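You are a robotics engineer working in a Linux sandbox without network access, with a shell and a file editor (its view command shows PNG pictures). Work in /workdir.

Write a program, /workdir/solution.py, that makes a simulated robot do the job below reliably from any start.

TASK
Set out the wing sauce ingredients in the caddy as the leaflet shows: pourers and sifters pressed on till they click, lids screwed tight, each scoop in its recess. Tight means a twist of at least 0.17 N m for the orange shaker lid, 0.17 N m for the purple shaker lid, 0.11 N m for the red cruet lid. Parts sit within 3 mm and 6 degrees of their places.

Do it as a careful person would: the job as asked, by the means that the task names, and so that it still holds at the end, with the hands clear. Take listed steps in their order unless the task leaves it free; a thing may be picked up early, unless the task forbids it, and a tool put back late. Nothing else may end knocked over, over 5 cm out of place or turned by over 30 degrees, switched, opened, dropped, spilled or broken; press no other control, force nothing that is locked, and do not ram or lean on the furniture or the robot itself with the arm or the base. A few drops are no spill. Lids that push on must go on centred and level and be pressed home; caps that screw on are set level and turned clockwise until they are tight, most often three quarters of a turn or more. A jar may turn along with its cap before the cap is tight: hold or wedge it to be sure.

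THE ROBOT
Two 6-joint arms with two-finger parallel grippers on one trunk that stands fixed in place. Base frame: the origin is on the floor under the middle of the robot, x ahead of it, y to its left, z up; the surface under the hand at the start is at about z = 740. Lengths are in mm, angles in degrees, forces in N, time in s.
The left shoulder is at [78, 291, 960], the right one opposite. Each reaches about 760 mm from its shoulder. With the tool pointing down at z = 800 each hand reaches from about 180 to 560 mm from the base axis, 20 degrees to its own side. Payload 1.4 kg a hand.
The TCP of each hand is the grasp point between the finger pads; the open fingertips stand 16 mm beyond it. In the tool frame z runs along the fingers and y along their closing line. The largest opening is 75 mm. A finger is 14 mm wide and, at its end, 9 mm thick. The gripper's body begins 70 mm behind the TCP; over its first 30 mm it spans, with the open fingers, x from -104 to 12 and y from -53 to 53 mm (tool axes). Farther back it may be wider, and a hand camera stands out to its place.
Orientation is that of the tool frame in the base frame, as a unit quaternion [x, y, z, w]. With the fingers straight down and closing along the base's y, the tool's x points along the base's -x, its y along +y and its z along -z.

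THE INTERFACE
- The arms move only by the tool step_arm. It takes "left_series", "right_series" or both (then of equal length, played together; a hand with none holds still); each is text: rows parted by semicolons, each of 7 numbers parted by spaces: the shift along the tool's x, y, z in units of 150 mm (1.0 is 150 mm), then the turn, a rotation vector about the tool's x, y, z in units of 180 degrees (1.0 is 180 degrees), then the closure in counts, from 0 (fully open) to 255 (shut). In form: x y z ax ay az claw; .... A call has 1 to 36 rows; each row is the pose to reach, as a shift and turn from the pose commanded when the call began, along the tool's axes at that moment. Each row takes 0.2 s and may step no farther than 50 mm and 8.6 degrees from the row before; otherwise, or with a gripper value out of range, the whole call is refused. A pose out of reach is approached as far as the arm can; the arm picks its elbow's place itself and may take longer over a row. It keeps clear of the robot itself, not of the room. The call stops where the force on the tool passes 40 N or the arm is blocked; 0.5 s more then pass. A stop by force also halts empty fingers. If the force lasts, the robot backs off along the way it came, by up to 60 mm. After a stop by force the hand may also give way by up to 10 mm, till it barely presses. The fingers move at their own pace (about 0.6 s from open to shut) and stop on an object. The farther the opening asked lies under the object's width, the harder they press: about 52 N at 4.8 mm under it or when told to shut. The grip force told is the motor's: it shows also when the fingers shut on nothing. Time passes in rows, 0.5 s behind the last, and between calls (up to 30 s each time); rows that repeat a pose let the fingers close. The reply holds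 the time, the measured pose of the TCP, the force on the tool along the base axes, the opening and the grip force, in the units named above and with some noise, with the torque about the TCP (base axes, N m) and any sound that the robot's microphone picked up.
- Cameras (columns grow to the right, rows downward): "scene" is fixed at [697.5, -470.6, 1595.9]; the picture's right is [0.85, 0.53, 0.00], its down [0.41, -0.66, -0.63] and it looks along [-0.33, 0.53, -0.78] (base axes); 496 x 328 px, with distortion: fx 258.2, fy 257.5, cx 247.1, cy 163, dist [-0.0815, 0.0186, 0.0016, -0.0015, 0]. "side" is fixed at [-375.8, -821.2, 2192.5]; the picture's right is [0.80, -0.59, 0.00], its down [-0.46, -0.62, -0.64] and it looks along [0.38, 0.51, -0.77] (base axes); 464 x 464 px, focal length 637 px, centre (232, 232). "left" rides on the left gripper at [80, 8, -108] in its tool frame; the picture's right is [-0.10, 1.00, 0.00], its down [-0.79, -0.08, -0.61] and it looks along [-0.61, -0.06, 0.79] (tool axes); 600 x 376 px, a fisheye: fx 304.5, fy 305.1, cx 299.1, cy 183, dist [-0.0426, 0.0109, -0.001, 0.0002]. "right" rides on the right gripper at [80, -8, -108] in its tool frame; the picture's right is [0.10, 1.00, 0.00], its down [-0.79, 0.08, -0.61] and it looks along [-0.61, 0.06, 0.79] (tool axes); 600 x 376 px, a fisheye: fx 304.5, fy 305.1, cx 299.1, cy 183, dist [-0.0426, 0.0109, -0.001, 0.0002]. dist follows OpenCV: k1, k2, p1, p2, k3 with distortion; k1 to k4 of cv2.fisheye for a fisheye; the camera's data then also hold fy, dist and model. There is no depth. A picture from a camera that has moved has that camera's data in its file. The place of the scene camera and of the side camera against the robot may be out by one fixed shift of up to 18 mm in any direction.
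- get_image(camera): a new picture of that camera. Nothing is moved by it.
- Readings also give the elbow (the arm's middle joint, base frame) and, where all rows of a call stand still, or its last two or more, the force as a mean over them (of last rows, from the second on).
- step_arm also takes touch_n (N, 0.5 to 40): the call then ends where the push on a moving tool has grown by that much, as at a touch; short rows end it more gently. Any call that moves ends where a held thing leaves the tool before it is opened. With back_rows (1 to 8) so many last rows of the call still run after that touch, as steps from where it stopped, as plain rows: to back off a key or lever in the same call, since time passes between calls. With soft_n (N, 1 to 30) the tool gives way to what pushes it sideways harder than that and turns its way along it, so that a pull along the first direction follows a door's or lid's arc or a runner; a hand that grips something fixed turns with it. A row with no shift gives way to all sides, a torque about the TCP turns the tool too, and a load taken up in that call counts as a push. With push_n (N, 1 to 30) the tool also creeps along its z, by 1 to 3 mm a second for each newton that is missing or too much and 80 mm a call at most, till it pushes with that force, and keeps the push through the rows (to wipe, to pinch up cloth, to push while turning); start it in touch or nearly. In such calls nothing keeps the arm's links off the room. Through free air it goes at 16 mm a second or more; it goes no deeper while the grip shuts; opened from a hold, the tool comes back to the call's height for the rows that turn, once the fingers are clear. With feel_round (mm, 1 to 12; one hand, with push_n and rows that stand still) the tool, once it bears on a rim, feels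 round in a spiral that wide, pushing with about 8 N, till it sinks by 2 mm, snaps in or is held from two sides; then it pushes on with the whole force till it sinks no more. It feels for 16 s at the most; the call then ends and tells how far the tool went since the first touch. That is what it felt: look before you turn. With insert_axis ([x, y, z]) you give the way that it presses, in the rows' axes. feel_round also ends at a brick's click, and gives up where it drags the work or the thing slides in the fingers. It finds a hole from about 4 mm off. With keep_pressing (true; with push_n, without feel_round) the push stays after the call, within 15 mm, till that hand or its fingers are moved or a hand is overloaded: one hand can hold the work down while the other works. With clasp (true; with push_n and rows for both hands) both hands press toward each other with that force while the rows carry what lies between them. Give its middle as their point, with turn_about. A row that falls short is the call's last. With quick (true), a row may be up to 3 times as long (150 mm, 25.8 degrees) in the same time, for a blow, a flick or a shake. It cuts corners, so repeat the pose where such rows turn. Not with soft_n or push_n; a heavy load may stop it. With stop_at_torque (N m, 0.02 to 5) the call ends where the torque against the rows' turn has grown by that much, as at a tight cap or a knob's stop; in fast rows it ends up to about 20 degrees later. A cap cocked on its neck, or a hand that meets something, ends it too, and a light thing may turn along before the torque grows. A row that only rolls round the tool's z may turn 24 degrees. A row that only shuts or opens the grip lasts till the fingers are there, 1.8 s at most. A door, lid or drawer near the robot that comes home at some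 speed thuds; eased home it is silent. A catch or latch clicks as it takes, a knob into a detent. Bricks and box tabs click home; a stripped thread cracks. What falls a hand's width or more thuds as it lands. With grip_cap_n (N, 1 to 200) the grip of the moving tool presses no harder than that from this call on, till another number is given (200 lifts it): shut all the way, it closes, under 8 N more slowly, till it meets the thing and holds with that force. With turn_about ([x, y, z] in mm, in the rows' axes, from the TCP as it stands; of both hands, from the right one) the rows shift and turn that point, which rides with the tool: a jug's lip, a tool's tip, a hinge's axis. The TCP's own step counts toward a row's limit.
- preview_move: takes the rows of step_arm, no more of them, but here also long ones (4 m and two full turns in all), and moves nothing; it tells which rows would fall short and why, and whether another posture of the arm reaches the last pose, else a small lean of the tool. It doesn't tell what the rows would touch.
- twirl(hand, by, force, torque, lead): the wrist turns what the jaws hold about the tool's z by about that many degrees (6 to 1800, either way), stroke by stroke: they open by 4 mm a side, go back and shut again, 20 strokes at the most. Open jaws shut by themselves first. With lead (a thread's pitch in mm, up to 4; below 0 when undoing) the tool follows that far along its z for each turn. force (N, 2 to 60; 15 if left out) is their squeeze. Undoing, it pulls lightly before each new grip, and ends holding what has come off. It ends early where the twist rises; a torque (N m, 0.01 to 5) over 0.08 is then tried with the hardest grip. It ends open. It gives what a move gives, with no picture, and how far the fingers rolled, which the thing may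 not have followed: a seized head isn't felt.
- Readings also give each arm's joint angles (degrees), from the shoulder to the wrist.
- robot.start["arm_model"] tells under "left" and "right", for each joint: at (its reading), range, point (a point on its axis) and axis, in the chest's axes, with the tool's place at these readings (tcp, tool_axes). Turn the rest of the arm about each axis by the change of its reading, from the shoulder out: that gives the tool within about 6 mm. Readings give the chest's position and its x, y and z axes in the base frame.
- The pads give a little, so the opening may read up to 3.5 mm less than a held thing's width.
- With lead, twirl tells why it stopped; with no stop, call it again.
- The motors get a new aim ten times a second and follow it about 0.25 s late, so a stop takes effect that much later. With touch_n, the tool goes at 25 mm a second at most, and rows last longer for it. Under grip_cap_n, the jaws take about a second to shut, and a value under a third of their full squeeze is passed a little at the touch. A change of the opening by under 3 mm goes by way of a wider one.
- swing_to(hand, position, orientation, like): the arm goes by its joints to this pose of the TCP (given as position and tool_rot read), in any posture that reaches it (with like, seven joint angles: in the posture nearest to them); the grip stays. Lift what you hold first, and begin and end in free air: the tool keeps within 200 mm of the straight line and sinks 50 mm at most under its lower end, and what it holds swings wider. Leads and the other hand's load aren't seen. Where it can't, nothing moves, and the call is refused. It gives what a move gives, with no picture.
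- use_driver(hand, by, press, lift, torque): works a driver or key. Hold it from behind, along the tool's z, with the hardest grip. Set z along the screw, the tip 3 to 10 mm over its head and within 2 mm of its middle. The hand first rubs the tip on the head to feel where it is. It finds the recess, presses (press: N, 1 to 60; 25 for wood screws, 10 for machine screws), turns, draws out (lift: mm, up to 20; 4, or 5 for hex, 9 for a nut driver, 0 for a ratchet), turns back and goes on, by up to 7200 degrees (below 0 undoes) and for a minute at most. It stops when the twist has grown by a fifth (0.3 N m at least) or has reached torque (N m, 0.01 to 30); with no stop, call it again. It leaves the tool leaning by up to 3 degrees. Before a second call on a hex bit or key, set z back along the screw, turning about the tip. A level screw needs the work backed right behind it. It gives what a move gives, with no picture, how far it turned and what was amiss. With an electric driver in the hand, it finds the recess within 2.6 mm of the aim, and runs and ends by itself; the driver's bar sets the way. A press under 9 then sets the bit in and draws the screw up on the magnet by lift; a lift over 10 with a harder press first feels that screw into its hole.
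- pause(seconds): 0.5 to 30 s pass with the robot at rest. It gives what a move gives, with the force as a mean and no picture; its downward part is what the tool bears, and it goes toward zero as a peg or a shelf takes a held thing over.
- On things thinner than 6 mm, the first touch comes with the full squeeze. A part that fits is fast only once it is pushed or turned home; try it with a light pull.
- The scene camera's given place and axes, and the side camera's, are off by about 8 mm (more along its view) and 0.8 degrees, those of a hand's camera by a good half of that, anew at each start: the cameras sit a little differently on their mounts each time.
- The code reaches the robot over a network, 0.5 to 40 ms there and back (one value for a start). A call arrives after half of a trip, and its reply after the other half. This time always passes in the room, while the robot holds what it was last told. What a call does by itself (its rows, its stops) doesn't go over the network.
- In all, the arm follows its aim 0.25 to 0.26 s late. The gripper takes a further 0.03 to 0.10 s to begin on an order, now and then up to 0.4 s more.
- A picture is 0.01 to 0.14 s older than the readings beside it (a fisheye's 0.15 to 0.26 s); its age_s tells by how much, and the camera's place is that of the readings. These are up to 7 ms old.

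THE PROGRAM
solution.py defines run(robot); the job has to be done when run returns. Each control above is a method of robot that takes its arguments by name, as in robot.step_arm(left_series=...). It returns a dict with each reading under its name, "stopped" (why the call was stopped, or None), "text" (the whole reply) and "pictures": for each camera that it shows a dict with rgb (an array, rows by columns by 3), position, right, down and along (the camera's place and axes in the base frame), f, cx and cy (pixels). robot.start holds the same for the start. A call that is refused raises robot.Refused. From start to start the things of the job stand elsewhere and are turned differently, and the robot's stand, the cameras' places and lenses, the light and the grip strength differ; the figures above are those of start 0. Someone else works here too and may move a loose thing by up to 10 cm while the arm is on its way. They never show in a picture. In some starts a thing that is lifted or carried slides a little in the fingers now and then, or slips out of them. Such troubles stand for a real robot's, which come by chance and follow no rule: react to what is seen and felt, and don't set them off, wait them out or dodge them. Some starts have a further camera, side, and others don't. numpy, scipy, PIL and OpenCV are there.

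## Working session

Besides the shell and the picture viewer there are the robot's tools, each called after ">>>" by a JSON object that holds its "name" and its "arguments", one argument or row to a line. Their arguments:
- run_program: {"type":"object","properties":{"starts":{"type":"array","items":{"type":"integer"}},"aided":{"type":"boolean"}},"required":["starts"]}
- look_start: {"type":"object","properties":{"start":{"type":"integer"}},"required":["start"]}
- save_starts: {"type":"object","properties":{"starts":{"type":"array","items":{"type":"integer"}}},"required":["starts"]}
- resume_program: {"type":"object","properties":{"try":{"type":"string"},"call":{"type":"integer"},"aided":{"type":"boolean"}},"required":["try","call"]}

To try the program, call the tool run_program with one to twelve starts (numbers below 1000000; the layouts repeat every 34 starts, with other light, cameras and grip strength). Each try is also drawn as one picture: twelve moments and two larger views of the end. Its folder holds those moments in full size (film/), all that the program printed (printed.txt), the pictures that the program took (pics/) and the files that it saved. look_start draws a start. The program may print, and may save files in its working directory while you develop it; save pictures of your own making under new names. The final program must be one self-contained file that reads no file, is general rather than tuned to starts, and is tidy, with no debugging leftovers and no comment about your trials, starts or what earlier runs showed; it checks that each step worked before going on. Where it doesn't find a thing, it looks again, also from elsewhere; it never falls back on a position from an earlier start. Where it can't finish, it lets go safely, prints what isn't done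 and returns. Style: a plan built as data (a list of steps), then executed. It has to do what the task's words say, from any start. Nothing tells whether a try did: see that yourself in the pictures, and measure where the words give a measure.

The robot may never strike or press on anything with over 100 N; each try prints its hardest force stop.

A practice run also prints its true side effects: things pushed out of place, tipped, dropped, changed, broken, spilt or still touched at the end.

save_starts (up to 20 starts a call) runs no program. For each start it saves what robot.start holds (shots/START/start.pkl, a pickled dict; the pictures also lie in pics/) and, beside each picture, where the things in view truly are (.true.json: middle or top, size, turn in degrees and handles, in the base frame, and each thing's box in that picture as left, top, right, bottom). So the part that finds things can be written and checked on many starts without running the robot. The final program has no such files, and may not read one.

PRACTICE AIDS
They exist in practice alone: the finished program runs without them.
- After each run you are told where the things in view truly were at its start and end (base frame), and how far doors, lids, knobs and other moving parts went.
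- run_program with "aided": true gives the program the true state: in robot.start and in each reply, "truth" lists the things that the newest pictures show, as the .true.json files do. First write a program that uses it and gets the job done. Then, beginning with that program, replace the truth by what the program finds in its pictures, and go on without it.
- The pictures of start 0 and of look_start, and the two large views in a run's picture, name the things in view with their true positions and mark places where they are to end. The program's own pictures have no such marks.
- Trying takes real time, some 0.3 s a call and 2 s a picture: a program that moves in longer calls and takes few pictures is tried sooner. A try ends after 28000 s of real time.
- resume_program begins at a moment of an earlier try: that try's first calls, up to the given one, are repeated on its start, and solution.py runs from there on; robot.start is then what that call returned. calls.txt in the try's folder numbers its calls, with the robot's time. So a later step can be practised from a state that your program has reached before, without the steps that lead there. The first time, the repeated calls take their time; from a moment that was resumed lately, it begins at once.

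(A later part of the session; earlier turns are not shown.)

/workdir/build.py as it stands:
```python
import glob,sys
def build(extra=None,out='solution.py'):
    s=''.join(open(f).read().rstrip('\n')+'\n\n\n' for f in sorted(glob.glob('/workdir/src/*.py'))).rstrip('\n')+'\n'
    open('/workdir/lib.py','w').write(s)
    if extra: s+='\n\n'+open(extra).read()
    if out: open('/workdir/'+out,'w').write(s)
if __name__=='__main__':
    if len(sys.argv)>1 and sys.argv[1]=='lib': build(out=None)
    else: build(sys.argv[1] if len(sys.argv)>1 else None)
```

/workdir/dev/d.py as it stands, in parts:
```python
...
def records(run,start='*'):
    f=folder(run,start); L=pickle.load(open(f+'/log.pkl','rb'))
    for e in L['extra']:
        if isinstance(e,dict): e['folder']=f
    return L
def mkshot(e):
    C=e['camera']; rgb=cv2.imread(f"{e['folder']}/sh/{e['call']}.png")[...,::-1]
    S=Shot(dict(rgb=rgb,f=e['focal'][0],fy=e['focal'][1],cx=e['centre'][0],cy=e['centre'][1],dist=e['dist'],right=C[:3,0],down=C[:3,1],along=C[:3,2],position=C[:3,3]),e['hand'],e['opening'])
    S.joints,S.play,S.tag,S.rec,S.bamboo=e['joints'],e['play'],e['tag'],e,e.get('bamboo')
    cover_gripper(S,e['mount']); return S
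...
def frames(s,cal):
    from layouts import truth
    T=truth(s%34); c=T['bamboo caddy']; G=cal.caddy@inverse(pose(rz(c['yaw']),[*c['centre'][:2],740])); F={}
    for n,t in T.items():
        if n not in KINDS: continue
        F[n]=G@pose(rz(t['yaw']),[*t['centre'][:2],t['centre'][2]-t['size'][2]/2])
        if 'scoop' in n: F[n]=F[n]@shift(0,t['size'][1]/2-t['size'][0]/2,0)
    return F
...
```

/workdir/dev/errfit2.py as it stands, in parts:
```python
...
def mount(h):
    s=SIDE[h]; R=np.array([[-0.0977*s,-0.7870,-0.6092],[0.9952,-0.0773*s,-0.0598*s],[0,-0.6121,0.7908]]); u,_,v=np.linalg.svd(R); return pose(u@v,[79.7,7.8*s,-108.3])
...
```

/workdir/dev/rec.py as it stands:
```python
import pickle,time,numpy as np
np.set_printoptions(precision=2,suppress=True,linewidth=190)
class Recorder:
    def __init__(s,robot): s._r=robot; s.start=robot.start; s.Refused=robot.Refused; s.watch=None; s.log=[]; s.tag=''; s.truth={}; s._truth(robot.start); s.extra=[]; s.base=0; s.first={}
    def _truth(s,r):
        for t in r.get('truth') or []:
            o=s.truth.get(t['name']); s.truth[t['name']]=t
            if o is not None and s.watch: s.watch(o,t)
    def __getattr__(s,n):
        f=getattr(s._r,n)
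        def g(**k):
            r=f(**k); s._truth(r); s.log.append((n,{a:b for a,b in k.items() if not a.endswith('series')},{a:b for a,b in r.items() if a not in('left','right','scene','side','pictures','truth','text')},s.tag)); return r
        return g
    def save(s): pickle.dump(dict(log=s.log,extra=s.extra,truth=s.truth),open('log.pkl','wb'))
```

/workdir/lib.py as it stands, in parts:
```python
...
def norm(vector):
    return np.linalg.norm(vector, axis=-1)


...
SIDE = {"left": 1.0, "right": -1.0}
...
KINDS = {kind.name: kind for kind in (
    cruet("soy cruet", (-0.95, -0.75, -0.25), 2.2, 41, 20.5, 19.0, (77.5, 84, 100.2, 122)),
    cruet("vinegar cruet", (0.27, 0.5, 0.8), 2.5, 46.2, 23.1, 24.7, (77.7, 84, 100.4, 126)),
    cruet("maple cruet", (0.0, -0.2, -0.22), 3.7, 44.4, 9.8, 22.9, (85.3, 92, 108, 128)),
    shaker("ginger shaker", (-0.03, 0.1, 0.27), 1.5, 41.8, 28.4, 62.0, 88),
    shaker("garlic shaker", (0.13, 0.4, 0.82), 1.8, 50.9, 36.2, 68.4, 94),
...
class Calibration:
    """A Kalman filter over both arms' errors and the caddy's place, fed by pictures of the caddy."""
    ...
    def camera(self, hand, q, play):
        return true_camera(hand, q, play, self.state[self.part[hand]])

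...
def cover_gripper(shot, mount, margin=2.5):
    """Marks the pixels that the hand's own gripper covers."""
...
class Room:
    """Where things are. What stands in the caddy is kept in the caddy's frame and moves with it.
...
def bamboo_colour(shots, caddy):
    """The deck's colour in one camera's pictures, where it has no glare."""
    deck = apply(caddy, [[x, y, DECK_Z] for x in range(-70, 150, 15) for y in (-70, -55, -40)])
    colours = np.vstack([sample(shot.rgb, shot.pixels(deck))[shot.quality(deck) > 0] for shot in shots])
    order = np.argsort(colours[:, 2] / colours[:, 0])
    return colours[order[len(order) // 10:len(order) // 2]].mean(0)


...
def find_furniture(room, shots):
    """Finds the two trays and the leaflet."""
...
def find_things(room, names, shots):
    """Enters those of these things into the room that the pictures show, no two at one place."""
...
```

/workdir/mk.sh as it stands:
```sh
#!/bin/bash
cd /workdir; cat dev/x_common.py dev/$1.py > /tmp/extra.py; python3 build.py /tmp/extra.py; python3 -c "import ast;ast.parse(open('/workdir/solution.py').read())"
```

```bash
cd /workdir; cat src/09_handling.py src/10_plan.py
```

```text
# ---------------------------------------------------------------------------- handling

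HOPS = ((0, 0, 0), (4, 0, 0), (-4, 0, 0), (0, 4, 0), (0, -4, 0))


def review(crew, name):
    """Finds a thing again from close by, and what stands round it; gives its track."""
    room, shot, before = crew.room, crew.look(), crew.room.frames()[name]
    lean = 2.5 if KINDS[name].family == "scoop" or is_fallen(before) else 0.3
    track = Track(name, before, (3.5, 2.5, lean, 3))
    shown = crew.see(shot, track, pose(), (8, 4, 4 if name in room.seated else lean, 8))
    if not shown or is_other_scoop(crew, shot, track):
        room.lose(name, before[:3, 3])
        raise Setback("it is not where it was")
    offset = shift(*(track.frame - before)[:3, 3] * [0.5, 0.5, 1])
    for other, frame in list(room.loose.items()):
        if other != name and norm((frame - before)[:3, 3]) < 170:
            neighbour = Track(other, frame, (3.5, 1, 0.3, 2))
            if crew.see(shot, neighbour, offset) and neighbour.shown > 0.5:
                room.put(other, offset @ neighbour.frame)
    for index, tray in enumerate(room.trays):
        if TRAY_RIM.distance(apply(inverse(tray), before[:3, 3])) < 120:
            sigma = np.array([3.5, 3.5, 1, 0.2, 0.2, 0.7])
            fit = locate(shot, tray_edges, inverse(shot.camera) @ offset @ tray, sigma, room.cover(shot))
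            if fit.support > 0.7 and fit.seen > 0.1:
                room.trays[index] = on_table(shot.camera @ fit.frame)
    if name in room.loose:
        room.put(name, track.frame)
    return track


def is_other_scoop(crew, shot, track):
    """Whether a loose scoop of another size fits the picture better; if so, that one is entered there."""
    for name in list(crew.room.loose) if track.kind.family == "scoop" else ():
        if KINDS[name].family == "scoop" and name != track.kind.name:
            rival = Track(name, track.frame, (3, 1, 1, 1))
            if rival.see(shot, pose(), crew.cover(shot, track.kind.name)) and rival.support > track.support + 0.05:
                crew.room.put(name, rival.frame)
                return True
    return False


def close_on(crew, track, tool_at, rise, width):
    """Lowers the open hand from over a thing, looks once more and grips it; tool_at gives the pose for its frame."""
    arm = crew.arm
    arm.settle(raised(tool_at(track.frame), min(rise, 60) - 14), 1.6, tries=3)
    arm.slide(raised(tool_at(track.frame), 5), 60)
    if not crew.see(arm.look(), track, pose(), (3, 2, 1, 3)) and track.shown > 0.3:
        crew.room.lose(track.kind.name, track.frame[:3, 3])
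        raise Setback("it is no longer under the hand")
    tool = tool_at(track.frame)
    arm.settle(raised(tool, 4), 1.2, tries=3)
    for deeper in (0, 0.5, 2, 3.5):
        if arm.tool[2, 3] > tool[2, 3] + max(deeper, 1.2):
            arm.bear(raised(tool, -deeper), 0)
    if arm.tool[2, 3] > tool[2, 3] + 3.5:
        raise Setback("a finger stands on something")
    if not arm.grasp(width):
        crew.room.lose(track.kind.name, track.frame[:3, 3])
        raise Setback("the grip missed")


def take(crew, name, hand, leaving):
    """Lifts a thing by a hold that suits the place it goes to, where its holds cost this much."""
    room, holds, arm, chosen = crew.room, holds_on(crew.room, name), crew.use(hand), None
    for _ in range(3):
        frame = room.frames()[name]
        costs = holds.leg(hold_costs(room, name, frame, hands=[hand])[0], leaving)
        if not np.isfinite(costs.min()):
            raise Setback("no hold is free")
        if chosen is not None and costs[chosen] < costs.min() + 0.5:
            break
        chosen = costs.argmin()
        hold = holds[chosen]
        arm.aim_fingers(hold.opening)
        crew.go(raised(frame @ hold.tool, min(hold.rise, 60)))
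        track = review(crew, name)

    def tool_at(seen):
        level = room.stand(track.kind, seen)
        return shift(*apply(seen, hold.point) - apply(level, hold.point)) @ level @ hold.tool
    close_on(crew, track, tool_at, hold.rise, hold.width)
    held = Held(track, arm, hold, name in room.loose)
    may_turn = track.kind.period == 90 and not track.fallen
    crew.see(arm.look(), held, arm.tool, (2, 2, 2, 8 if may_turn else 4), (0, -14, 14, -28, 28) if may_turn else (0,))
    crew.held, arm.weight = held, held.kind.weight
    if held.was_loose:
        room.vacated.append(held.origin[:3, 3])
    room.forget(name)
    arm.slide(raised(arm.tool, 35), 70)
    crew.check_hold()


class Placing:
    """Sets the held thing on a seat (caddy's frame), into which it sinks by entry from the rim."""

    def __init__(self, crew, seat, entry=0.0, host="", yaws=None):
        self.crew, self.arm, self.held, self.room = crew, crew.arm, crew.held, crew.room
        self.entry, self.host = entry, host
        seats = seat @ pose(rz(yaws or np.arange(0, 360, self.held.kind.period or 5)))
        tools, stack = self.room.caddy @ seats @ inverse(self.held.frame), self.room.stack(self.room.caddy @ seat)
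        costs = strain(self.room, self.arm.hand, tools, self.held.opening, stack, slack=3.0)
        self.seat, self.possible = seats[costs.argmin()], np.isfinite(costs.min())

    def tool(self, height):
        return raised(self.room.caddy @ self.seat, height) @ inverse(self.held.frame)

    @property
    def height(self):
        """How high the held thing is over its seat."""
        return (self.arm.tool @ self.held.frame - self.room.caddy @ self.seat)[2, 3]

    def look(self, host):
        self.crew.check_hold()
        shot = self.crew.look()
        self.crew.see(shot, self.held, self.arm.tool, self.held.sliding())
        if host and self.crew.see(shot, host, self.room.caddy):
            self.seat = shift(*(host.frame[:2, 3] - self.seat[:2, 3]), 0) @ self.seat

    def approach(self):
        if not self.possible:
            raise Setback("the hold does not suit the place")
        host = self.host and Track(self.host, self.room.seated[self.host], (0.8, 0.1, 0.1, 1))
        self.crew.go(self.tool(self.entry + 35))
        self.look(host)
        self.arm.slide(self.tool(self.entry + 10), 60)
        self.look(host)

    def descend(self):
        """Goes down till the thing bears on something; gives its height over the seat."""
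        aim = self.height
        while self.height - aim < 3.6 and aim > -14:
            aim = max(aim - 5, self.height - 6)
            self.arm.bear(self.tool(aim), 0)
            self.crew.check_hold()
        return self.height

    def sink(self):
        """Down to the seat. Where the thing stops on the rim, it is rubbed round, and then tried a little aside."""
        arm, held, seen = self.arm, self.held, self.held.frame
        deep, arm.heard = np.clip(0.45 * self.entry, 2.5, 6), ""
        for hop in HOPS:
            if any(hop):
                arm.slide(raised(arm.tool, max(self.entry + 5 - self.height, 5)), 40)
                held.frame = shift(*arm.tool[:3, :3].T @ rz(heading_of(arm.tool)) @ hop) @ seen
            arm.settle(self.tool(self.entry + 4), 0.7, held.frame[:3, 3])
            if self.descend() < deep or "snap" in arm.heard:
                return
            arm.stir(self.tool(self.height - 2), apply(arm.tool, held.frame[:3, 3]), 4.5, 7 * (held.kind.period == 90))
            if self.descend() < deep or "snap" in arm.heard:
                return
        held.frame = seen
        raise Setback("it does not go in")

    def press(self):
        """Pushes harder and harder till the thing clicks; tells whether it did."""
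        height, strength = self.height, self.arm.strength()
        for push in np.minimum([4, 7, 9, 11, 13, 15, 17, 20], strength):
            if "snap" in self.arm.heard or not self.arm.bear(self.tool(min(height, 1) - 1), push):
                break
        self.arm.bear(self.tool(min(height, 0)), 0)
        return "snap" in self.arm.heard

    def let_go(self):
        """Opens the hand; gives where the thing is in the caddy's frame."""
        arm, held = self.arm, self.held
        arm.weight = 0.0
        with suppress(Setback):
            arm.bear(self.tool(self.height - 0.5), 0)
        frame = inverse(self.room.caddy) @ arm.tool @ held.frame
        arm.grip(held.opening)
        self.crew.held = None
        return frame

    def withdraw(self):
        self.arm.slide(raised(self.arm.tool, self.held.rise), 70)


def set_down(crew, spot):
    """Sets the held thing down on a flat spot."""
    placing = Placing(crew, inverse(crew.room.caddy) @ spot)
    placing.approach()
    if placing.descend() > 9:
        raise Setback("something is in the way")
    crew.room.put(placing.held.kind.name, crew.room.caddy @ placing.let_go())
    placing.withdraw()


def put_away(crew):
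    """Sets down whatever is held: where it came from or on any free spot; failing that, where it is."""
    held = crew.held
    if held is None:
        return
    spots = free_spots(crew.room, held.kind.name, crew.rng)
    spots.sort(key=lambda spot: norm((spot - crew.arm.tool)[:2, 3]))
    spots.insert(0 if held.was_loose and not held.fallen else len(spots), held.origin)
    for spot in [spot for spot in spots if Placing(crew, inverse(crew.room.caddy) @ spot).possible][:6]:
        try:
            return set_down(crew, spot)
        except Setback:
            recover(crew)
        if crew.held is None:
            return
    here = crew.arm.tool @ held.frame
    placing = Placing(crew, inverse(crew.room.caddy) @ raised(here, TABLE_Z - here[2, 3]), yaws=[0])
    with suppress(Setback):
        placing.descend()
    crew.room.lose(held.kind.name, apply(crew.room.caddy, placing.let_go()[:3, 3]))
    crew.back_off()


def move_on(crew, name, leaving, later=None):
    """Takes a thing up, or one leg nearer to where its holds cost this much; tells whether it is still held."""
    cost, hand, spot = choose_way(crew.room, name, leaving, crew.rng, later)
    if not np.isfinite(cost):
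        raise Impasse("no hand can bring it there")
    costs = leaving if spot is None else hold_costs(crew.room, name, spot)
    take(crew, name, hand, costs[list(SIDE).index(hand)])
    if spot is not None:
        set_down(crew, spot)
    return spot is None


def bring(crew, step):
    """Fetches the step's thing and lowers it to its seat; gives the placing, with the thing still held."""
    room, seat = crew.room, step.seat(crew.room.seated)
    if step.name not in room.frames():
        crew.search(step.name, seat)
    for _ in range(5):
        if move_on(crew, step.name, hold_costs(room, step.name, room.caddy @ seat, step.exacting)):
            placing = Placing(crew, seat, step.entry, step.host)
            placing.approach()
            placing.sink()
            return placing
    raise Setback("it does not get to its seat")


def leave(crew, step, placing):
    """Lets go of a thing on its seat and looks at it; tells how far its feet are off, or None if it does not show."""
    room, frame, seat = crew.room, placing.let_go(), placing.seat
    room.seated[step.name] = seat
    placing.withdraw()
    track = Track(step.name, pose(rz(yaw_of(frame)), seat[:3, 3]), (1, 0.5, 0.3, 2))
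    if not crew.see(crew.look(), track, room.caddy, (3, 4, 3, 3)):
        if track.shown > 0.6 and track.support < 0.4:
            room.lose(step.name, apply(room.caddy, seat[:3, 3]))
            raise Setback("it is not on its seat")
        return None
    miss = miss_of(track, seat)
    room.seated[step.name] = track.frame if miss > 3.5 else pose(rz(yaw_of(track.frame)), [*track.frame[:2, 3], seat[2, 3]])
    return miss


def miss_of(track, seat):
    feet = np.array([[block.x, block.y, 0] for block in track.kind.solids if block.low == 0])
    return norm(apply(track.frame, feet) - apply(seat, feet)).max()


def set_in(crew, step):
    """A bottle into its well, or a scoop into its recess."""
    miss = leave(crew, step, bring(crew, step))
    if miss is not None and miss > (8 if KINDS[step.name].family == "bottle" else 3.5):
        raise Setback("it does not sit right")


def press_on(crew, step):
    """A pourer or a sifter onto its bottle, till it clicks."""
    if step.name not in crew.room.fast:
        placing = bring(crew, step)
        if placing.press():
            crew.room.fast.add(step.name)
        leave(crew, step, placing)
    if step.name not in crew.room.fast:
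        raise Setback("it does not click")


def screw_on(crew, step):
    """A lid onto its bottle, and tight."""
    if step.name not in crew.room.seated:
        leave(crew, step, bring(crew, step))
    tighten(crew, step)


def tighten(crew, step):
    """Turns a lid stroke by stroke about its upright till the twist is well over the one asked for."""
    room, grip = crew.room, KINDS[step.name].grips[0]
    _, hand, tilt, first, last = choose_strokes(room, step.name)
    arm, rise, opening = crew.use(hand), KINDS[step.name].top - grip.point[2] + 25, grip.width + 11
    arm.aim_fingers(opening)
    crew.go(raised(grip_pose(apply(room.frames()[step.name], grip.point), first, tilt), rise))
    track = review(crew, step.name)
    close_on(crew, track, lambda frame: grip_pose(apply(frame, grip.point), first, tilt), rise, grip.width)
    axis, turned = apply(track.frame, grip.point), 0.0
    room.fast.add(step.name)

    def tool(heading):
        return grip_pose(axis - UP * min(turned / 120, 4), heading, tilt)
    while True:
        heading, twists = first, [0.0]
        while heading > last and np.mean(twists[-2:]) < 2.2 * step.twist and twists[-1] < 3 * step.twist:
            stride = min(12 if max(twists[-2:]) < 0.085 else 3, heading - last)
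            heading, turned = heading - stride, turned + stride
            if not arm.bear(tool(heading), 2, 60):
                raise Setback(arm.stop)
            twists.append(arm.moment[2])
        heading = heading_of(arm.tool)
        arm.bear(tool(heading), 0)
        if twists[-1] > 2.2 * step.twist:
            break
        if turned > 1100:
            room.fast.discard(step.name)
            room.lose(step.name, axis)
            raise Setback("it does not get tight")
        arm.grip(opening)
        arm.move(tool(np.linspace(heading, heading + wrap(first - heading), 25)[1:]), 150)
        arm.settle(tool(first), 1.3, tries=3)
        if not arm.grasp(grip.width):
            raise Setback("the grip missed")
    arm.bear(tool(heading_of(arm.tool) + 4.5), 0)
    arm.grip(opening)
    arm.slide(raised(arm.tool, rise), 70)


def recover(crew):
    """After a setback: sees whether the hand still holds its thing, and takes it clear."""
    arm = crew.arm
    try:
        crew.check_hold()
    except Setback:
        crew.room.lose(crew.held.kind.name, apply(arm.tool, crew.held.frame[:3, 3]))
        crew.held, crew.goal, arm.weight = None, None, 0.0
    if crew.held is None and arm.closure == 255:
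        arm.grip(arm.opening + 11)
    if arm.moved:
        crew.back_off()
# ---------------------------------------------------------------------------- the plan


@dataclass(frozen=True)
class Step:
    """Seats a thing at a place in its host's frame (the caddy's, without a host).

    Stages keep the leaflet's order; within one, the order is free. entry is the way from the rim
    down to the seat, twist the least that a lid has to be tightened with, in N m.
    """
    stage: int
    action: object
    name: str
    place: tuple
    entry: float
    host: str = ""
    twist: float = 0.0

    @property
    def exacting(self):
        """Whether the thing has to be held quite true to go onto its seat."""
        return KINDS[self.name].family != "bottle"

    def seat(self, seated):
        return (seated[self.host] if self.host else pose()) @ shift(*self.place)


PLAN = [
    Step(1, set_in, "soy cruet", (COLUMNS[0], WELL_Y, 10), 23.8),
    Step(1, set_in, "vinegar cruet", (COLUMNS[1], WELL_Y, 10), 23.8),
    Step(1, set_in, "ginger shaker", (COLUMNS[2], WELL_Y, 10), 23.8),
    Step(1, set_in, "garlic shaker", (COLUMNS[3], WELL_Y, 10), 23.8),
    Step(1, set_in, "maple cruet", (COLUMNS[4], WELL_Y, 10), 23.8),
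    Step(2, press_on, "blue pourer", (0, 0, 111.5), 10.5, "soy cruet"),
    Step(2, press_on, "beige pourer", (0, 0, 115.5), 10.5, "vinegar cruet"),
    Step(3, press_on, "yellow sifter", (0, 0, 81.3), 6.7, "ginger shaker"),
    Step(3, press_on, "white sifter", (0, 0, 87.3), 6.7, "garlic shaker"),
    Step(4, screw_on, "red cruet lid", (0, 0, 116.4), 11.6, "maple cruet", 0.11),
    Step(4, screw_on, "purple shaker lid", (0, 0, -3.3), 12.4, "white sifter", 0.17),
    Step(4, screw_on, "orange shaker lid", (0, 0, -3.3), 12.4, "yellow sifter", 0.17),
    Step(5, set_in, "half tablespoon scoop", (COLUMNS[1], BOWL_Y, 13), 5),
    Step(5, set_in, "half teaspoon scoop", (COLUMNS[2], BOWL_Y, 13), 5),
    Step(5, set_in, "teaspoon scoop", (COLUMNS[3], BOWL_Y, 13), 5),
    Step(5, set_in, "tablespoon scoop", (COLUMNS[4], BOWL_Y, 13), 5),
]


def seats_of(steps):
    """Where these steps' things end, in the caddy's frame."""
    seats = {}
    for step in PLAN:
        seats[step.name] = step.seat(seats)
    return {step.name: seats[step.name] for step in steps}


def effort(room, step):
    """What it takes to grip a step's thing where it is, and to hold it at its seat; HOPELESS at the most."""
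    here, seat = room.frames().get(step.name), room.caddy @ seats_of(PLAN)[step.name]
    return np.minimum([HOPELESS if here is None else hold_costs(room, step.name, here).min(),
                       hold_costs(room, step.name, seat, step.exacting).min()], HOPELESS)


def most_urgent(room, steps):
    """The step that would suffer most, or gain least, by waiting for the others."""
    def regret(step):
        later = room.imagine(seats_of([other for other in steps if other is not step]))
        return (effort(later, step) - effort(room, step)).sum()
    return max(steps, key=regret) if len(steps) > 1 else steps[0]


def at_its_turn(room, step):
    """The room as it will be when a step's stage begins."""
    return room.imagine(seats_of([other for other in PLAN if other.stage < step.stage]))


def arrange(room):
    """The plan for this room: only where the bottles would bar a recess do the scoops behind them go first."""
    efforts = {step: (effort(room, step)[1], effort(at_its_turn(room, step), step)[1])
               for step in PLAN if KINDS[step.name].family == "scoop"}
    if not any(now < later == HOPELESS for now, later in efforts.values()):
        return list(PLAN)
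    early = [step for step, (now, later) in efforts.items() if later > now + DETOUR]
    return [replace(step, stage=0) for step in early] + [step for step in PLAN if step not in early]


def bring_forward(crew, step):
    """Moves a thing to where it can wait, if the things of earlier stages would shut it in."""
    room, later = crew.room, at_its_turn(crew.room, step)
    if step.name in room.loose and effort(later, step)[0] > effort(room, step)[0] + DETOUR:
        move_on(crew, step.name, hold_costs(later, step.name, room.caddy @ seats_of(PLAN)[step.name], True), later)


def persist(crew, action, step, tries):
    """Tries an action till it works, keeping away from the poses that failed; tells whether it did."""
    crew.room.barred.clear()
    while tries > 0:
        try:
            crew.goal = None
            if crew.caddy_lost:
                crew.refind_caddy()
            action(crew, step)
            return True
        except Setback as setback:
            print(f"{step.name}: {setback}")
            tries -= 4 if isinstance(setback, Impasse) else 1
            recover(crew)
            if crew.goal is not None:
                crew.room.barred.append(crew.goal)
            put_away(crew)
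    return False


def work(crew, left):
    """Carries out the steps in left, and takes those that are done off that list."""
    for stage in sorted({step.stage for step in left}):
        done = set(KINDS) - {step.name for step in left}
        steps = [step for step in left if step.stage == stage and (not step.host or step.host in done)]
        while steps:
            step = most_urgent(crew.room, steps)
            steps.remove(step)
            if persist(crew, step.action, step, 7):
                left.remove(step)


def carry_out(robot, crew, left):
    try:
        if not crew.surveyed:
            crew.survey()
            left[:] = arrange(crew.room)
        for step in left:
            if step.stage > 1 and not crew.room.seated:
                persist(crew, bring_forward, step, 3)
        work(crew, left)
        work(crew, left)
        for hand in SIDE:
            crew.park(hand)
    except (Setback, robot.Refused) as trouble:
        print(f"Stopping: {trouble}")
    print("Not done: " + ", ".join(step.name for step in left) if left else "The caddy is set out.")


def run(robot):
    carry_out(robot, Crew(robot), list(PLAN))
```

```bash
cd /workdir; cat dev/x_common.py dev/xf.py; cat f.sh; ls runs | tail -30
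```

```text
import sys,pickle,types,os,time; sys.path.insert(0,'/workdir/dev')
from rec import Recorder
cv2.setNumThreads(1)
_m=types.ModuleType('solmod'); sys.modules['solmod']=_m
_own=Shot.__module__
def _register():
    for k,v in list(globals().items()):
        if isinstance(v,type) and v.__module__ in(_own,'solmod'): v.__module__='solmod'; setattr(_m,k,v)
class _P(pickle.Pickler):
    def persistent_id(s,o): return ("step",o.name,o.stage) if isinstance(o,Step) else "robot" if isinstance(o,Recorder) else ('kind',o.name) if isinstance(o,Kind) else ('lens',o.hand) if isinstance(o,Shot) else None
def checkpoint(robot,name,state):
    _register(); os.makedirs('ck',exist_ok=True); n=robot.base+len(robot.log)
    with open(f'ck/{n}.pkl','wb') as f: _P(f).dump((state,robot.truth))
    print('CK',n,name)
def restore(robot,path):
    _register(); first=pickle.load(open(os.path.dirname(path)+'/lens.pkl','rb'))
    class U(pickle.Unpickler):
        def persistent_load(s,p):
            if p=='robot': return robot
            if p[0]=="kind": return KINDS[p[1]]
            if p[0]=="step": return replace(next(x for x in PLAN if x.name==p[1]),stage=p[2])
            S=Shot(first[p[1]],p[1]); cover_gripper(S,nominal_mount(p[1])); return S
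    state,truth=U(open(path,'rb')).load(); robot.truth={**truth,**robot.truth}; robot.base=int(os.path.basename(path)[:-4]); robot.first=first; keep_lens(robot); return state
def keep_lens(robot):
    os.makedirs('ck',exist_ok=True); pickle.dump(robot.first or {h:robot.start['pictures'][h] for h in SIDE},open('ck/lens.pkl','wb'))
_look=Arm.look
def _dev_look(a):
    S=_look(a); r=a.robot; S.call=r.base+len(r.log); os.makedirs('sh',exist_ok=True)
    cv2.imwrite(f'sh/{S.call}.png',S.rgb[...,::-1].astype(np.uint8),[cv2.IMWRITE_PNG_COMPRESSION,1])
    S.rec=dict(call=S.call,tag=r.tag,hand=S.hand,focal=S.focal,centre=S.centre,dist=S.dist,joints=S.joints,play=S.play,opening=S.opening,camera=S.camera,mount=a.calibration.mount[S.hand],fits=[]); r.extra.append(S.rec); return S
Arm.look=_dev_look
import json,traceback,contextlib
R=None; CREW=None
def short(n): return n.replace('half ','h').replace('tablespoon','TB').replace('teaspoon','ts').replace(' scoop','').split()[0]
def N(): return R.base+len(R.log)
def say(*a): print(N(),*a,flush=True)
def tcaddy():
    c=R.truth.get('bamboo caddy'); return None if c is None else pose(rz(c['yaw']),[*c['centre'][:2],740])
def tin(n):
    """true frame in the caddy"""
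    t=R.truth.get(n)
    if t is None or tcaddy() is None: return None
    F=inverse(tcaddy())@pose(rz(t['yaw']),[*t['centre'][:2],t['centre'][2]-t['size'][2]/2])
    return F@shift(0,t['size'][1]/2-t['size'][0]/2,0) if 'scoop' in n else F
def tstr(n):
    F=tin(n); return 'no truth' if F is None else f"true {F[:3,3].round(1)} yaw {yaw_of(F):.0f} tilt {R.truth[n]['tilt']}"
def hook(owner,name):
    def deco(f):
        old=owner[name] if isinstance(owner,dict) else getattr(owner,name)
        new=lambda *a,**k: f(old,*a,**k)
        if isinstance(owner,dict): owner[name]=new
        else: setattr(owner,name,new)
    return deco
G=globals()
@hook(Track,'see')
def _(old,s,shot,base,hidden,doubt=None,turns=(0,)):
    before=s.frame; ok=old(s,shot,base,hidden,doubt,turns); ch=twist(inverse(before)@s.frame); F=inverse(CREW.room.caddy)@base@s.frame; T=tin(s.kind.name)
    shot.rec['fits'].append((s.kind.name,inverse(shot.camera)@base@s.frame,s.support,s.shown,ok,inverse(shot.camera)@base@before,R.truth.get(s.kind.name)))
    if doubt is not None or not ok or s.kind.name in CREW.room.seated:
        say(f'   see {short(s.kind.name)} {"ok" if ok else "NO"} sup {s.support:.2f} seen {s.shown:.2f} ch {ch.round(1)} lean {lean_of(F):.1f}',('' if T is None else f'err {(F-T)[:3,3].round(1)}'))
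    return ok
@hook(Crew,'see_caddy')
def _(old,s,shot,hidden=None):
    b=inverse(shot.camera)@s.room.caddy; fit=old(s,shot,hidden)
    if fit is not None: shot.rec['fits'].append(('caddy',fit.frame,fit.support,fit.seen,True,b,R.truth.get('bamboo caddy'))); shot.rec['camera']=shot.camera
    if s.surveyed:
        d=twist(inverse(s.room.caddy)@shot.camera@b) if fit else 0
        say('   caddy',('--' if fit is None else f'sup {fit.support:.2f} seen {fit.seen:.2f} surprise {fit.surprise:.1f} d {d.round(1)}'))
    return fit
@hook(G,'take')
def _(old,crew,name,hand,leaving):
    say('take',short(name),hand); r=old(crew,name,hand,leaving); a=crew.arm
    say('  taken stance',stance_of(hand,a.tool).round(0),'open',a.opening,'in hand',crew.held.frame[:3,3].round(1),'F',a.force.round(1),tstr(name)); return r
@hook(G,'close_on')
def _(old,crew,track,tool_at,rise,width):
    try: return old(crew,track,tool_at,rise,width)
    finally: a=crew.arm; say('  closed off',(apply(a.tool,GRIP_POINT)-apply(tool_at(track.frame),GRIP_POINT)).round(1),'opening',a.opening,'/',width,'F',a.force.round(1))
def _pl(name):
    @hook(Placing,name)
    def _(old,s,*a):
        try: return old(s,*a)
        finally: say(f'  {name} off {twist(inverse(s.room.caddy@s.seat)@s.arm.tool@s.held.frame).round(1)} push {s.arm.push:.1f} heard {s.arm.heard!r} stop {s.arm.stop}',stance_of(s.arm.hand,s.arm.tool)[3:].round(0) if name=='approach' else '',tstr(s.held.kind.name))
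for _n in ('approach','descend','press','let_go'): _pl(_n)
@hook(Arm,'stir')
def _(old,a,*b): say('  STIR',b[2:]); return old(a,*b)
@hook(Arm,'bear')
def _(old,a,tool,push,*b,**k):
    r=old(a,tool,push,*b,**k); R.extra.append(('bear',N(),R.tag,a.hand,tool,a.tool,push,a.force,a.moment,a.heard,a.stop,a.opening)); return r
@hook(G,'leave')
def _(old,crew,step,placing):
    r=old(crew,step,placing); say('  left',r if r is None else r.round(1),tstr(step.name),'seat',placing.seat[:3,3].round(1)); return r
@hook(G,'tighten')
def _(old,crew,step):
    n=len(R.extra); checkpoint(R,'tighten '+step.name,(crew,LEFT))
    try: return old(crew,step)
    finally:
        B=[e for e in R.extra[n:] if isinstance(e,tuple) and e[0]=='bear' and e[6]==2]
        say('  twists',' '.join(f'{heading_of(e[5]):.0f}:{e[8][2]:.2f}' for e in B),tstr(step.name))
@hook(G,'persist')
def _(old,crew,action,step,tries):
    R.tag=step.name; n=N(); t=time.process_time()
    if action is not bring_forward: checkpoint(R,'before '+step.name,(crew,LEFT))
    r=old(crew,action,step,tries)
    if N()>n: say('STEP',action.__name__,step.name,r,N()-n,'calls cpu %.0f'%(time.process_time()-t)); R.save()
    if step.name in CFG.get('stop',()) and action is not bring_forward: raise SystemExit
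    return r
@hook(Crew,'survey')
def _(old,s):
    old(s); R.extra.append(('state',s.calibration.state,dict(s.calibration.mount)))
    say('survey',s.calibration.state[-3:].round(0),'trays',len(s.room.trays),'leaf',s.room.leaflet is not None,' '.join(f'{short(n)}:'+('MISSING' if n not in s.room.loose else '?' if tin(n) is None else '%.0f'%norm((inverse(s.room.caddy)@s.room.loose[n]-tin(n))[:2,3])) for n in KINDS),'cpu %.0f'%time.process_time())
    checkpoint(R,'survey',(s,LEFT))
def watch(o,t):
    n=t['name']; d=np.array(t['centre'])-o['centre']
    if CREW is not None and CREW.held is not None and CREW.held.kind.name==n: return
    if norm(d)>3.5 or abs(t['tilt']-o['tilt'])>4 or (n=='bamboo caddy' and norm(d)>1.5): say('  !! MOVED',short(n),d,'to',t['centre'],'yaw',o['yaw'],t['yaw'],'tilt',o['tilt'],t['tilt'])
@hook(Arm,'send')
def _(old,a,rows):
    if N()>CFG.get('calls',1300): raise SystemExit
    r=old(a,rows); h=CREW and CREW.held
    if h and a is CREW.arm: R.extra.append(('held',N(),h.kind.name,a.tool,h.frame,R.truth.get(h.kind.name),a.opening,CREW.room.caddy))
    if not r: say('  STOP',a.stop,'F',a.force.round(1),stance_of(a.hand,a.tool).round(0))
    return r
CFG=json.load(open('/workdir/dev/cfg.json'))
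def run(robot):
    global R,CREW,LEFT
    R=robot=Recorder(robot); R.watch=watch; resumed=robot.start['clock']>1
    try:
        if resumed:
            CREW,LEFT=restore(robot,CFG['ck']); pass
            for a in CREW.arms.values():
                j=a.joints; a.read(robot.start); a.command=a.command+a.joints-j; cover_gripper(a.lens,CREW.calibration.mount[a.hand]); say('resumed',a.hand,(a.joints-j).round(1))
        else: keep_lens(robot); CREW,LEFT=Crew(robot),list(PLAN)
        with open('dev.txt','w') as f, contextlib.redirect_stdout(f): carry_out(robot,CREW,LEFT)
    except SystemExit: pass
    except Exception: traceback.print_exc(file=sys.stdout)
    finally:
        robot.save()
        for n,F in seats_of(PLAN).items():
            T=tin(n)
            if T is not None and n not in [s.name for s in LEFT]: print(short(n),*(T-F)[:3,3].round().astype(int),'y%.0f'%wrap(yaw_of(T),KINDS[n].period or 1),'t%d'%R.truth[n]['tilt'],end='|')
        print('\n'+''.join(l[:110]+'\n' for l in open('dev.txt').read().splitlines() if l[:1].isalpha() and not l.startswith('CK'))[-700:],end='')
        print('LEFT',[short(s.name) for s in LEFT],'calls',N(),'cpu %.0f'%time.process_time())
#!/bin/bash
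# f.sh run start lines
sed -n "$3p" /workdir/runs/$(printf %03d $1)_start$2/dev.txt | grep -v '^CK' | sed -e "s/heard '' stop None//; s/  */ /g; s/\[ /[/g; s/\. / /g; s/\.\]/]/g; s/; the commanded pose is now the measured one//" | cut -c1-${4:-170}; echo
020_start0
021_start0
022_start0
023_start0
024_start0
025_start0
026_start0
027_start0
028_start0
028_start32
028_start4
029_start1
029_start19
029_start20
029_start26
029_start29
029_start3
029_start33
029_start8
030_start0
031_start0
031_start1
032_start35
032_start36
032_start37
032_start41
032_start43
032_start45
032_start53
032_start60
```

```bash
cd /workdir; cat dev/d.py; cat dev/plantest.py; cat dev/det.py | head -60; df -h /workdir | tail -1
```

```text
import sys,pickle,time,glob; sys.path[:0]=['/workdir','/workdir/tools','/workdir/dev']
from lib import *; from mont import mont
np.set_printoptions(precision=2,suppress=True,linewidth=170)
def folder(run,start='*'): return sorted(glob.glob(f'/workdir/runs/{run:03d}_start{start}'))[0]
def records(run,start='*'):
    f=folder(run,start); L=pickle.load(open(f+'/log.pkl','rb'))
    for e in L['extra']:
        if isinstance(e,dict): e['folder']=f
    return L
def mkshot(e):
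    C=e['camera']; rgb=cv2.imread(f"{e['folder']}/sh/{e['call']}.png")[...,::-1]
    S=Shot(dict(rgb=rgb,f=e['focal'][0],fy=e['focal'][1],cx=e['centre'][0],cy=e['centre'][1],dist=e['dist'],right=C[:3,0],down=C[:3,1],along=C[:3,2],position=C[:3,3]),e['hand'],e['opening'])
    S.joints,S.play,S.tag,S.rec,S.bamboo=e['joints'],e['play'],e['tag'],e,e.get('bamboo')
    cover_gripper(S,e['mount']); return S
def load(run,start='*',tag=None):
    L=records(run,start); cal=Calibration()
    for e in L['extra']:
        if isinstance(e,tuple) and e[0]=='state': cal.state,cal.mount=e[1],e[2]
    return [mkshot(e) for e in L['extra'] if isinstance(e,dict) and (tag is None or e['tag']==tag)],cal,L
def gam(rgb,g=0.75): return (255*(np.clip(rgb,0,255)/255)**g).astype(np.uint8)
def crop(S,at,half=45,k=4,edges=None,frame=None,g=0.75):
    """pinhole view toward `at`, upright, +-half mm, k px/mm"""
    eye=S.camera[:3,3]; z=unit(at-eye); x=unit(np.cross(z,UP)+1e-6); y=np.cross(z,x); t=(np.arange(int(2*half*k))+.5)/k-half
    im=gam(sample(S.rgb,S.pixels(at+t[None,:,None]*x+t[:,None,None]*y),cv2.INTER_CUBIC),g)
    if edges is not None:
        P=apply(frame,edges.places)-eye; P=P/(P@z)[:,None]*norm(at-eye)
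        for u,v in zip(P@x,P@y): cv2.circle(im,(int((u+half)*k),int((v+half)*k)),1 if k>2.5 else 0,(0,255,0),-1)
    return im
def draw(shot,items,k=1,g=0.8):
    im=cv2.resize(gam(shot.rgb,g),None,fx=k,fy=k,interpolation=cv2.INTER_CUBIC)
    for model,frame,*col in items:
        if frame is None: continue
        for u in shot.project(apply(frame,model(inverse(frame)[:3,3]).places)): cv2.circle(im,(int((u[0]+.5)*k),int((u[1]+.5)*k)),0 if k<2 else 1,col[0] if col else (0,255,0),-1)
    return im
def frames(s,cal):
    from layouts import truth
    T=truth(s%34); c=T['bamboo caddy']; G=cal.caddy@inverse(pose(rz(c['yaw']),[*c['centre'][:2],740])); F={}
    for n,t in T.items():
        if n not in KINDS: continue
        F[n]=G@pose(rz(t['yaw']),[*t['centre'][:2],t['centre'][2]-t['size'][2]/2])
        if 'scoop' in n: F[n]=F[n]@shift(0,t['size'][1]/2-t['size'][0]/2,0)
    return F
def recs(run,start='*'): return {e['call']:e for e in records(run,start)['extra'] if isinstance(e,dict)}
def showfit(e,name,half=40,k=4,both=True,g=0.6):
    S=mkshot(e); f=[x for x in e['fits'] if x[0]==name][-1]; F=S.camera@f[1]; K=KINDS[name]
    at=apply(F,[0,-35 if K.family=='scoop' else 0,K.top*(0.6 if K.family=='bottle' else .5)]); E=K.edges(inverse(f[1])[:3,3])
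    a=crop(S,at,half,k,None,None,g); b=crop(S,at,half,k,E,F,g); cv2.putText(b,f"{e['call']} {f[2]:.2f}",(4,14),0,.5,(255,255,0),1)
    return [a,b] if both else [b]
def save(ims,cols,name='a'):
    h,w=ims[0].shape[:2]; ims=[cv2.resize(i,(w,h)) for i in ims]; ims+=[np.zeros_like(ims[0])]*(-len(ims)%cols)
    cv2.imwrite(f'/workdir/view/{name}.png',np.vstack([np.hstack(ims[i:i+cols]) for i in range(0,len(ims),cols)])[...,::-1])
def true_frame(e,name,caddy=None):
    """true pose (my base frame) of a thing at a record, mapped through the caddy"""
    f=[x for x in e['fits'] if x[0]==name][-1]; t=f[6]
    if t is None: return None
    F=pose(rz(t['yaw']),[*t['centre'][:2],(t['centre'][2]-t['size'][2]/2+t['foot_top_z'][0])/2 if 'foot_top_z' in t else t['centre'][2]-t['size'][2]/2])
    if 'scoop' in name: F=F@shift(0,t['size'][1]/2-t['size'][0]/2,0)
    return caddy@F
def gauge(run,start='*'):
    L=records(run,start); st=[e for e in L['extra'] if isinstance(e,tuple) and e[0]=='state'][0][1]; c=L['truth']['bamboo caddy']
    return Calibration._caddy(st)@inverse(pose(rz(c['yaw']),[*c['centre'][:2],740])),pose(rz(c['yaw']),[*c['centre'][:2],740])
def load_ck(run,start,call):
    """(crew,left,truth) of a checkpoint, offline"""
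    import types,lib
    m=types.ModuleType('solmod'); m.__dict__.update(vars(lib)); sys.modules['solmod']=m; f=folder(run,start); first=pickle.load(open(f+'/ck/lens.pkl','rb'))
    class U(pickle.Unpickler):
        def persistent_load(s,p):
            if p=='robot': return None
            if p[0]=='kind': return KINDS[p[1]]
            if p[0]=='step': return replace(next(x for x in PLAN if x.name==p[1]),stage=p[2])
            S=Shot(first[p[1]],p[1]); cover_gripper(S,nominal_mount(p[1])); return S
    (crew,left),truth=U(open(f'{f}/ck/{call}.pkl','rb')).load()
    for k,v in dict(fast=set(),missed=[]).items(): crew.room.__dict__.setdefault(k,v)
    return crew,left,truth
def last_ck(run,start,call): return max(c for c in (int(x.split('/')[-1][:-4]) for x in glob.glob(folder(run,start)+'/ck/[0-9]*.pkl')) if c<=call)
def tool_at_call(L,crew,hand,c):
    r=L['log'][c-1][2]; return crew.calibration.tool(hand,joints_for(hand,pose(Rotation.from_quat(r[hand+'_tool_rot']).as_matrix(),r[hand+'_position'])),0),r
def nearest(room,T,opening,skip=(),k=4):
    balls=hand_balls(opening); out=[]
    items=[('floor%d'%i,x) for i,x in enumerate(room.floors())]+[('rim',x) for x in room.rims()]+[('card',room.card()),('step',(room.caddy,CADDY_BLOCKS[1]))]+[(n,(F,b)) for n,F in room.frames(skip).items() for b in KINDS[n].solids]
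    for n,(F,b) in items:
        d=b.distance(apply(inverse(F)@T,balls[:,:3]))-balls[:,3]; out.append((round(d.min(),1),n[:12],balls[d.argmin()].round().tolist()))
    return sorted(out)[:k]
from d import *
def room_of(l):
    st,mount,loose,trays,leaf=pickle.load(open(f'/workdir/dev/rooms/{l}.pkl','rb')); cal=Calibration(); cal.state,cal.mount=st,mount
    room=Room(cal); room.loose,room.trays,room.leaflet=dict(loose),trays,leaf; return room
def plan(l):
    room=room_of(l); rng=np.random.default_rng(0); t=time.time(); out=[f'layout {l} n={len(room.loose)} caddy {room.calibration.state[-3:]}']
    P=arrange(room)
    for step in P:
        if step.stage>1 and step.name in room.loose:
            later=room.imagine(seats_of([o for o in PLAN if o.stage<step.stage])); a,b=effort(later,step)[0],effort(room,step)[0]
            if a>b+DETOUR:
                c,h,spot=choose_way(room,step.name,hold_costs(later,step.name,room.caddy@seats_of(PLAN)[step.name]),rng,later)
                out.append(f'  forward {step.name} {a:.1f} {b:.1f} -> {c:.1f} {h} {None if spot is None else spot[:3,3]}')
                if spot is not None: room.put(step.name,spot)
    line='  '
    for stage in range(0,6):
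        steps=[s for s in P if s.stage==stage]
        while steps:
            step=most_urgent(room,steps); steps.remove(step); seat=seats_of(PLAN)[step.name]; txt=step.name.replace('half ','h').replace('tablespoon','TB').replace('teaspoon','ts').split()[0][:6]+':'
            if step.name in room.loose:
                for k in range(3):
                    c,h,spot=choose_way(room,step.name,hold_costs(room,step.name,room.caddy@seat,step.exacting),rng)
                    txt+=f'{h[0]}{c:.1f}'
                    if spot is None: break
                    txt+='>'; room.vacated.append(room.loose[step.name][:3,3]); room.put(step.name,spot)
                room.vacated.append(room.loose[step.name][:3,3])
            room.forget(step.name); room.seated[step.name]=seat
            if stage==4:
                try: c,h,tilt,a,b=choose_strokes(room,step.name); txt+=f'[{h[0]}{c:.1f} t{tilt} s{a-b:.0f}]'
                except Setback: txt+='[NONE]'
            line+=txt+' '
    out.append(line+f' ({time.time()-t:.0f}s)'); return '\n'.join(out)
if __name__=='__main__':
    for l in sys.argv[1:]: print(plan(int(l)),flush=True)
from d import *
def survey(run,s):
    shots,cal,_=load(run,s)
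    for S in shots: S.camera=cal.camera(S.hand,S.joints,S.play)
    for h in SIDE:
        b=bamboo_colour([S for S in shots if S.hand==h][:6],cal.caddy)
        for S in shots:
            if S.hand==h: S.bamboo=b
    return shots,cal
def detect(run,s,show=False):
    shots,cal=survey(run,s); F=frames(s,cal); room=Room(cal); leads=[]
    import lib; w=lib.weigh_up
    def spy(kind,*a): r=w(kind,*a); leads.append((r[0],r[1],kind.name)); return r
    lib.weigh_up=spy
    t=time.time(); find_furniture(room,shots); t1=time.time(); find_things(room,list(KINDS),shots); t2=time.time(); lib.weigh_up=w
    out=[f'start {s} {t1-t:.0f}s {t2-t1:.0f}s trays {len(room.trays)} leaf {None if room.leaflet is None else twist(room.leaflet)[[0,1,5]].round()}']; line=''
    for n,k in KINDS.items():
        ref=F.get(n,room.loose.get(n)); L=[(m,norm(f[:2,3]-ref[:2,3]) if ref is not None else 99,f) for m,f,nn in leads if nn==n]
        good=max([m for m,dd,f in L if dd<20],default=0); bad=max([m for m,dd,f in L if dd>=20],default=0)
        err=norm(room.loose[n][:2,3]-ref[:2,3]) if n in room.loose else 999; dy=wrap(yaw_of(room.loose[n])-yaw_of(ref),k.period) if k.period and n in room.loose else 0
        line+=f'{good*100:2.0f}/{bad*100:2.0f}({err:2.0f}) '
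        if err>18 or abs(dy)>8: out.append(f'   !! {n} err {err:.0f} yaw {dy:.0f} true {None if ref is None else ref[:3,3]}')
    out.insert(1,line); pickle.dump((cal.state,cal.mount,room.loose,room.trays,room.leaflet),open(f'/workdir/dev/rooms/{s%34}.pkl','wb')); return '\n'.join(out)
def job(a): return detect(*a)
if __name__=='__main__':
    import multiprocessing as mp; cv2.setNumThreads(1)
    jobs=[tuple(map(int,a.split(':'))) for a in sys.argv[1:]] or [(28,s) for s in (0,4,32)]+[(29,s) for s in (1,3,8,19,20,26,29,33)]
    print('soy       vinegar   maple     ginger    garlic    blue      beige     yellow    white     red       orange    purple    1/2tsp    tsp       1/2tbsp   tbsp')
    with mp.Pool(2) as p:
        for r in p.imap(job,jobs): print(r,flush=True)
/dev/vda        252G  2.6G   79G   4% /
```

```bash
cd /workdir; python3 build.py lib; cd dev; (timeout 500 python3 plantest.py 1 9 11 26 > /tmp/pt.txt 2>&1 &); cat > /tmp/dt.py <<'E'
import sys; sys.path.insert(0,'/workdir/dev')
from d import *
cv2.setNumThreads(1)
for s in (35,43):
    L=records(32,s); st=[e for e in L['extra'] if isinstance(e,tuple) and e[0]=='state'][0]
    cal=Calibration(); cal.state,cal.mount=st[1],st[2]
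    shots=[mkshot(e) for e in L['extra'] if isinstance(e,dict) and e['tag'] in ('',None,'survey')]
    for S in shots: S.camera=cal.camera(S.hand,S.joints,S.play); cover_gripper(S,cal.mount[S.hand])
    for h in SIDE:
        b=bamboo_colour([S for S in shots if S.hand==h][:6],cal.caddy)
        for S in shots:
            if S.hand==h: S.bamboo=b
    room=Room(cal); F=frames(s,cal); t=time.time(); find_furniture(room,shots); find_things(room,list(KINDS),shots)
    print(s,len(shots),'%.0fs'%(time.time()-t),len(room.trays),room.leaflet is not None,[('--' if n not in room.loose else '?' if n not in F else int(norm((room.loose[n]-F[n])[:2,3]))) for n in KINDS],flush=True)
E
timeout 500 python3 /tmp/dt.py; sleep 20; cat /tmp/pt.txt
```

```text
35 23 79s 2 True [3, 3, 2, 0, 3, 1, 0, 0, 0, '?', 0, 1, 0, 3, 1, 3]
43 22 70s 2 True [1, 3, 1, 0, 2, 1, 1, 1, 1, '?', 3, 1, 4, 4, 2, 7]
layout 1 n=16 caddy [500.44  20.91 -88.74]
  ginger:l0.5 garlic:l0.8 vinega:l0.3 maple:l1.1 soy:l1.3 beige:r7.2>l0.7 blue:r3.2>l0.5 yellow:r1.8 white:r2.0 orange:r1.3[r3.3 t41 s40] purple:r1.0[r3.0 t32 s60] red:r1.1[r1.6 t32 s80] hTB:r0.5 hts:r3.3>l0.3 ts:r0.2 TB:r0.2  (56s)
layout 9 n=16 caddy [436.47 217.64   5.53]
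  vinega:l0.6 ginger:l0.2 soy:l1.4 garlic:l0.1 maple:l0.2 blue:l1.9 beige:l0.3 yellow:l0.6 white:l0.3 orange:r3.1>l0.1[l1.2 t0 s100] red:l3.0[l1.1 t20 s100] purple:l0.4[l1.4 t20 s80] hTB:r0.7 hts:r3.2 ts:r3.3>l0.4 TB:l3.9>l0.9  (41s)
layout 11 n=15 caddy [332. 170. -91.]
  ginger:l0.2 garlic:l0.2 vinega:l0.1 soy:l0.2 maple:l0.6 blue:r3.8>l0.2 beige:l8.6 yellow:r0.7 white:r0.4 purple:r0.4[l1.4 t20 s100] red:[l0.9 t10 s120] orange:r0.8[l2.1 t10 s80] hTB:l1.3 hts:r1.3 ts:r1.1 TB:r1.5  (60s)
```

```bash
cd /workdir; ./mk.sh xf
```

```text
(no output)
```

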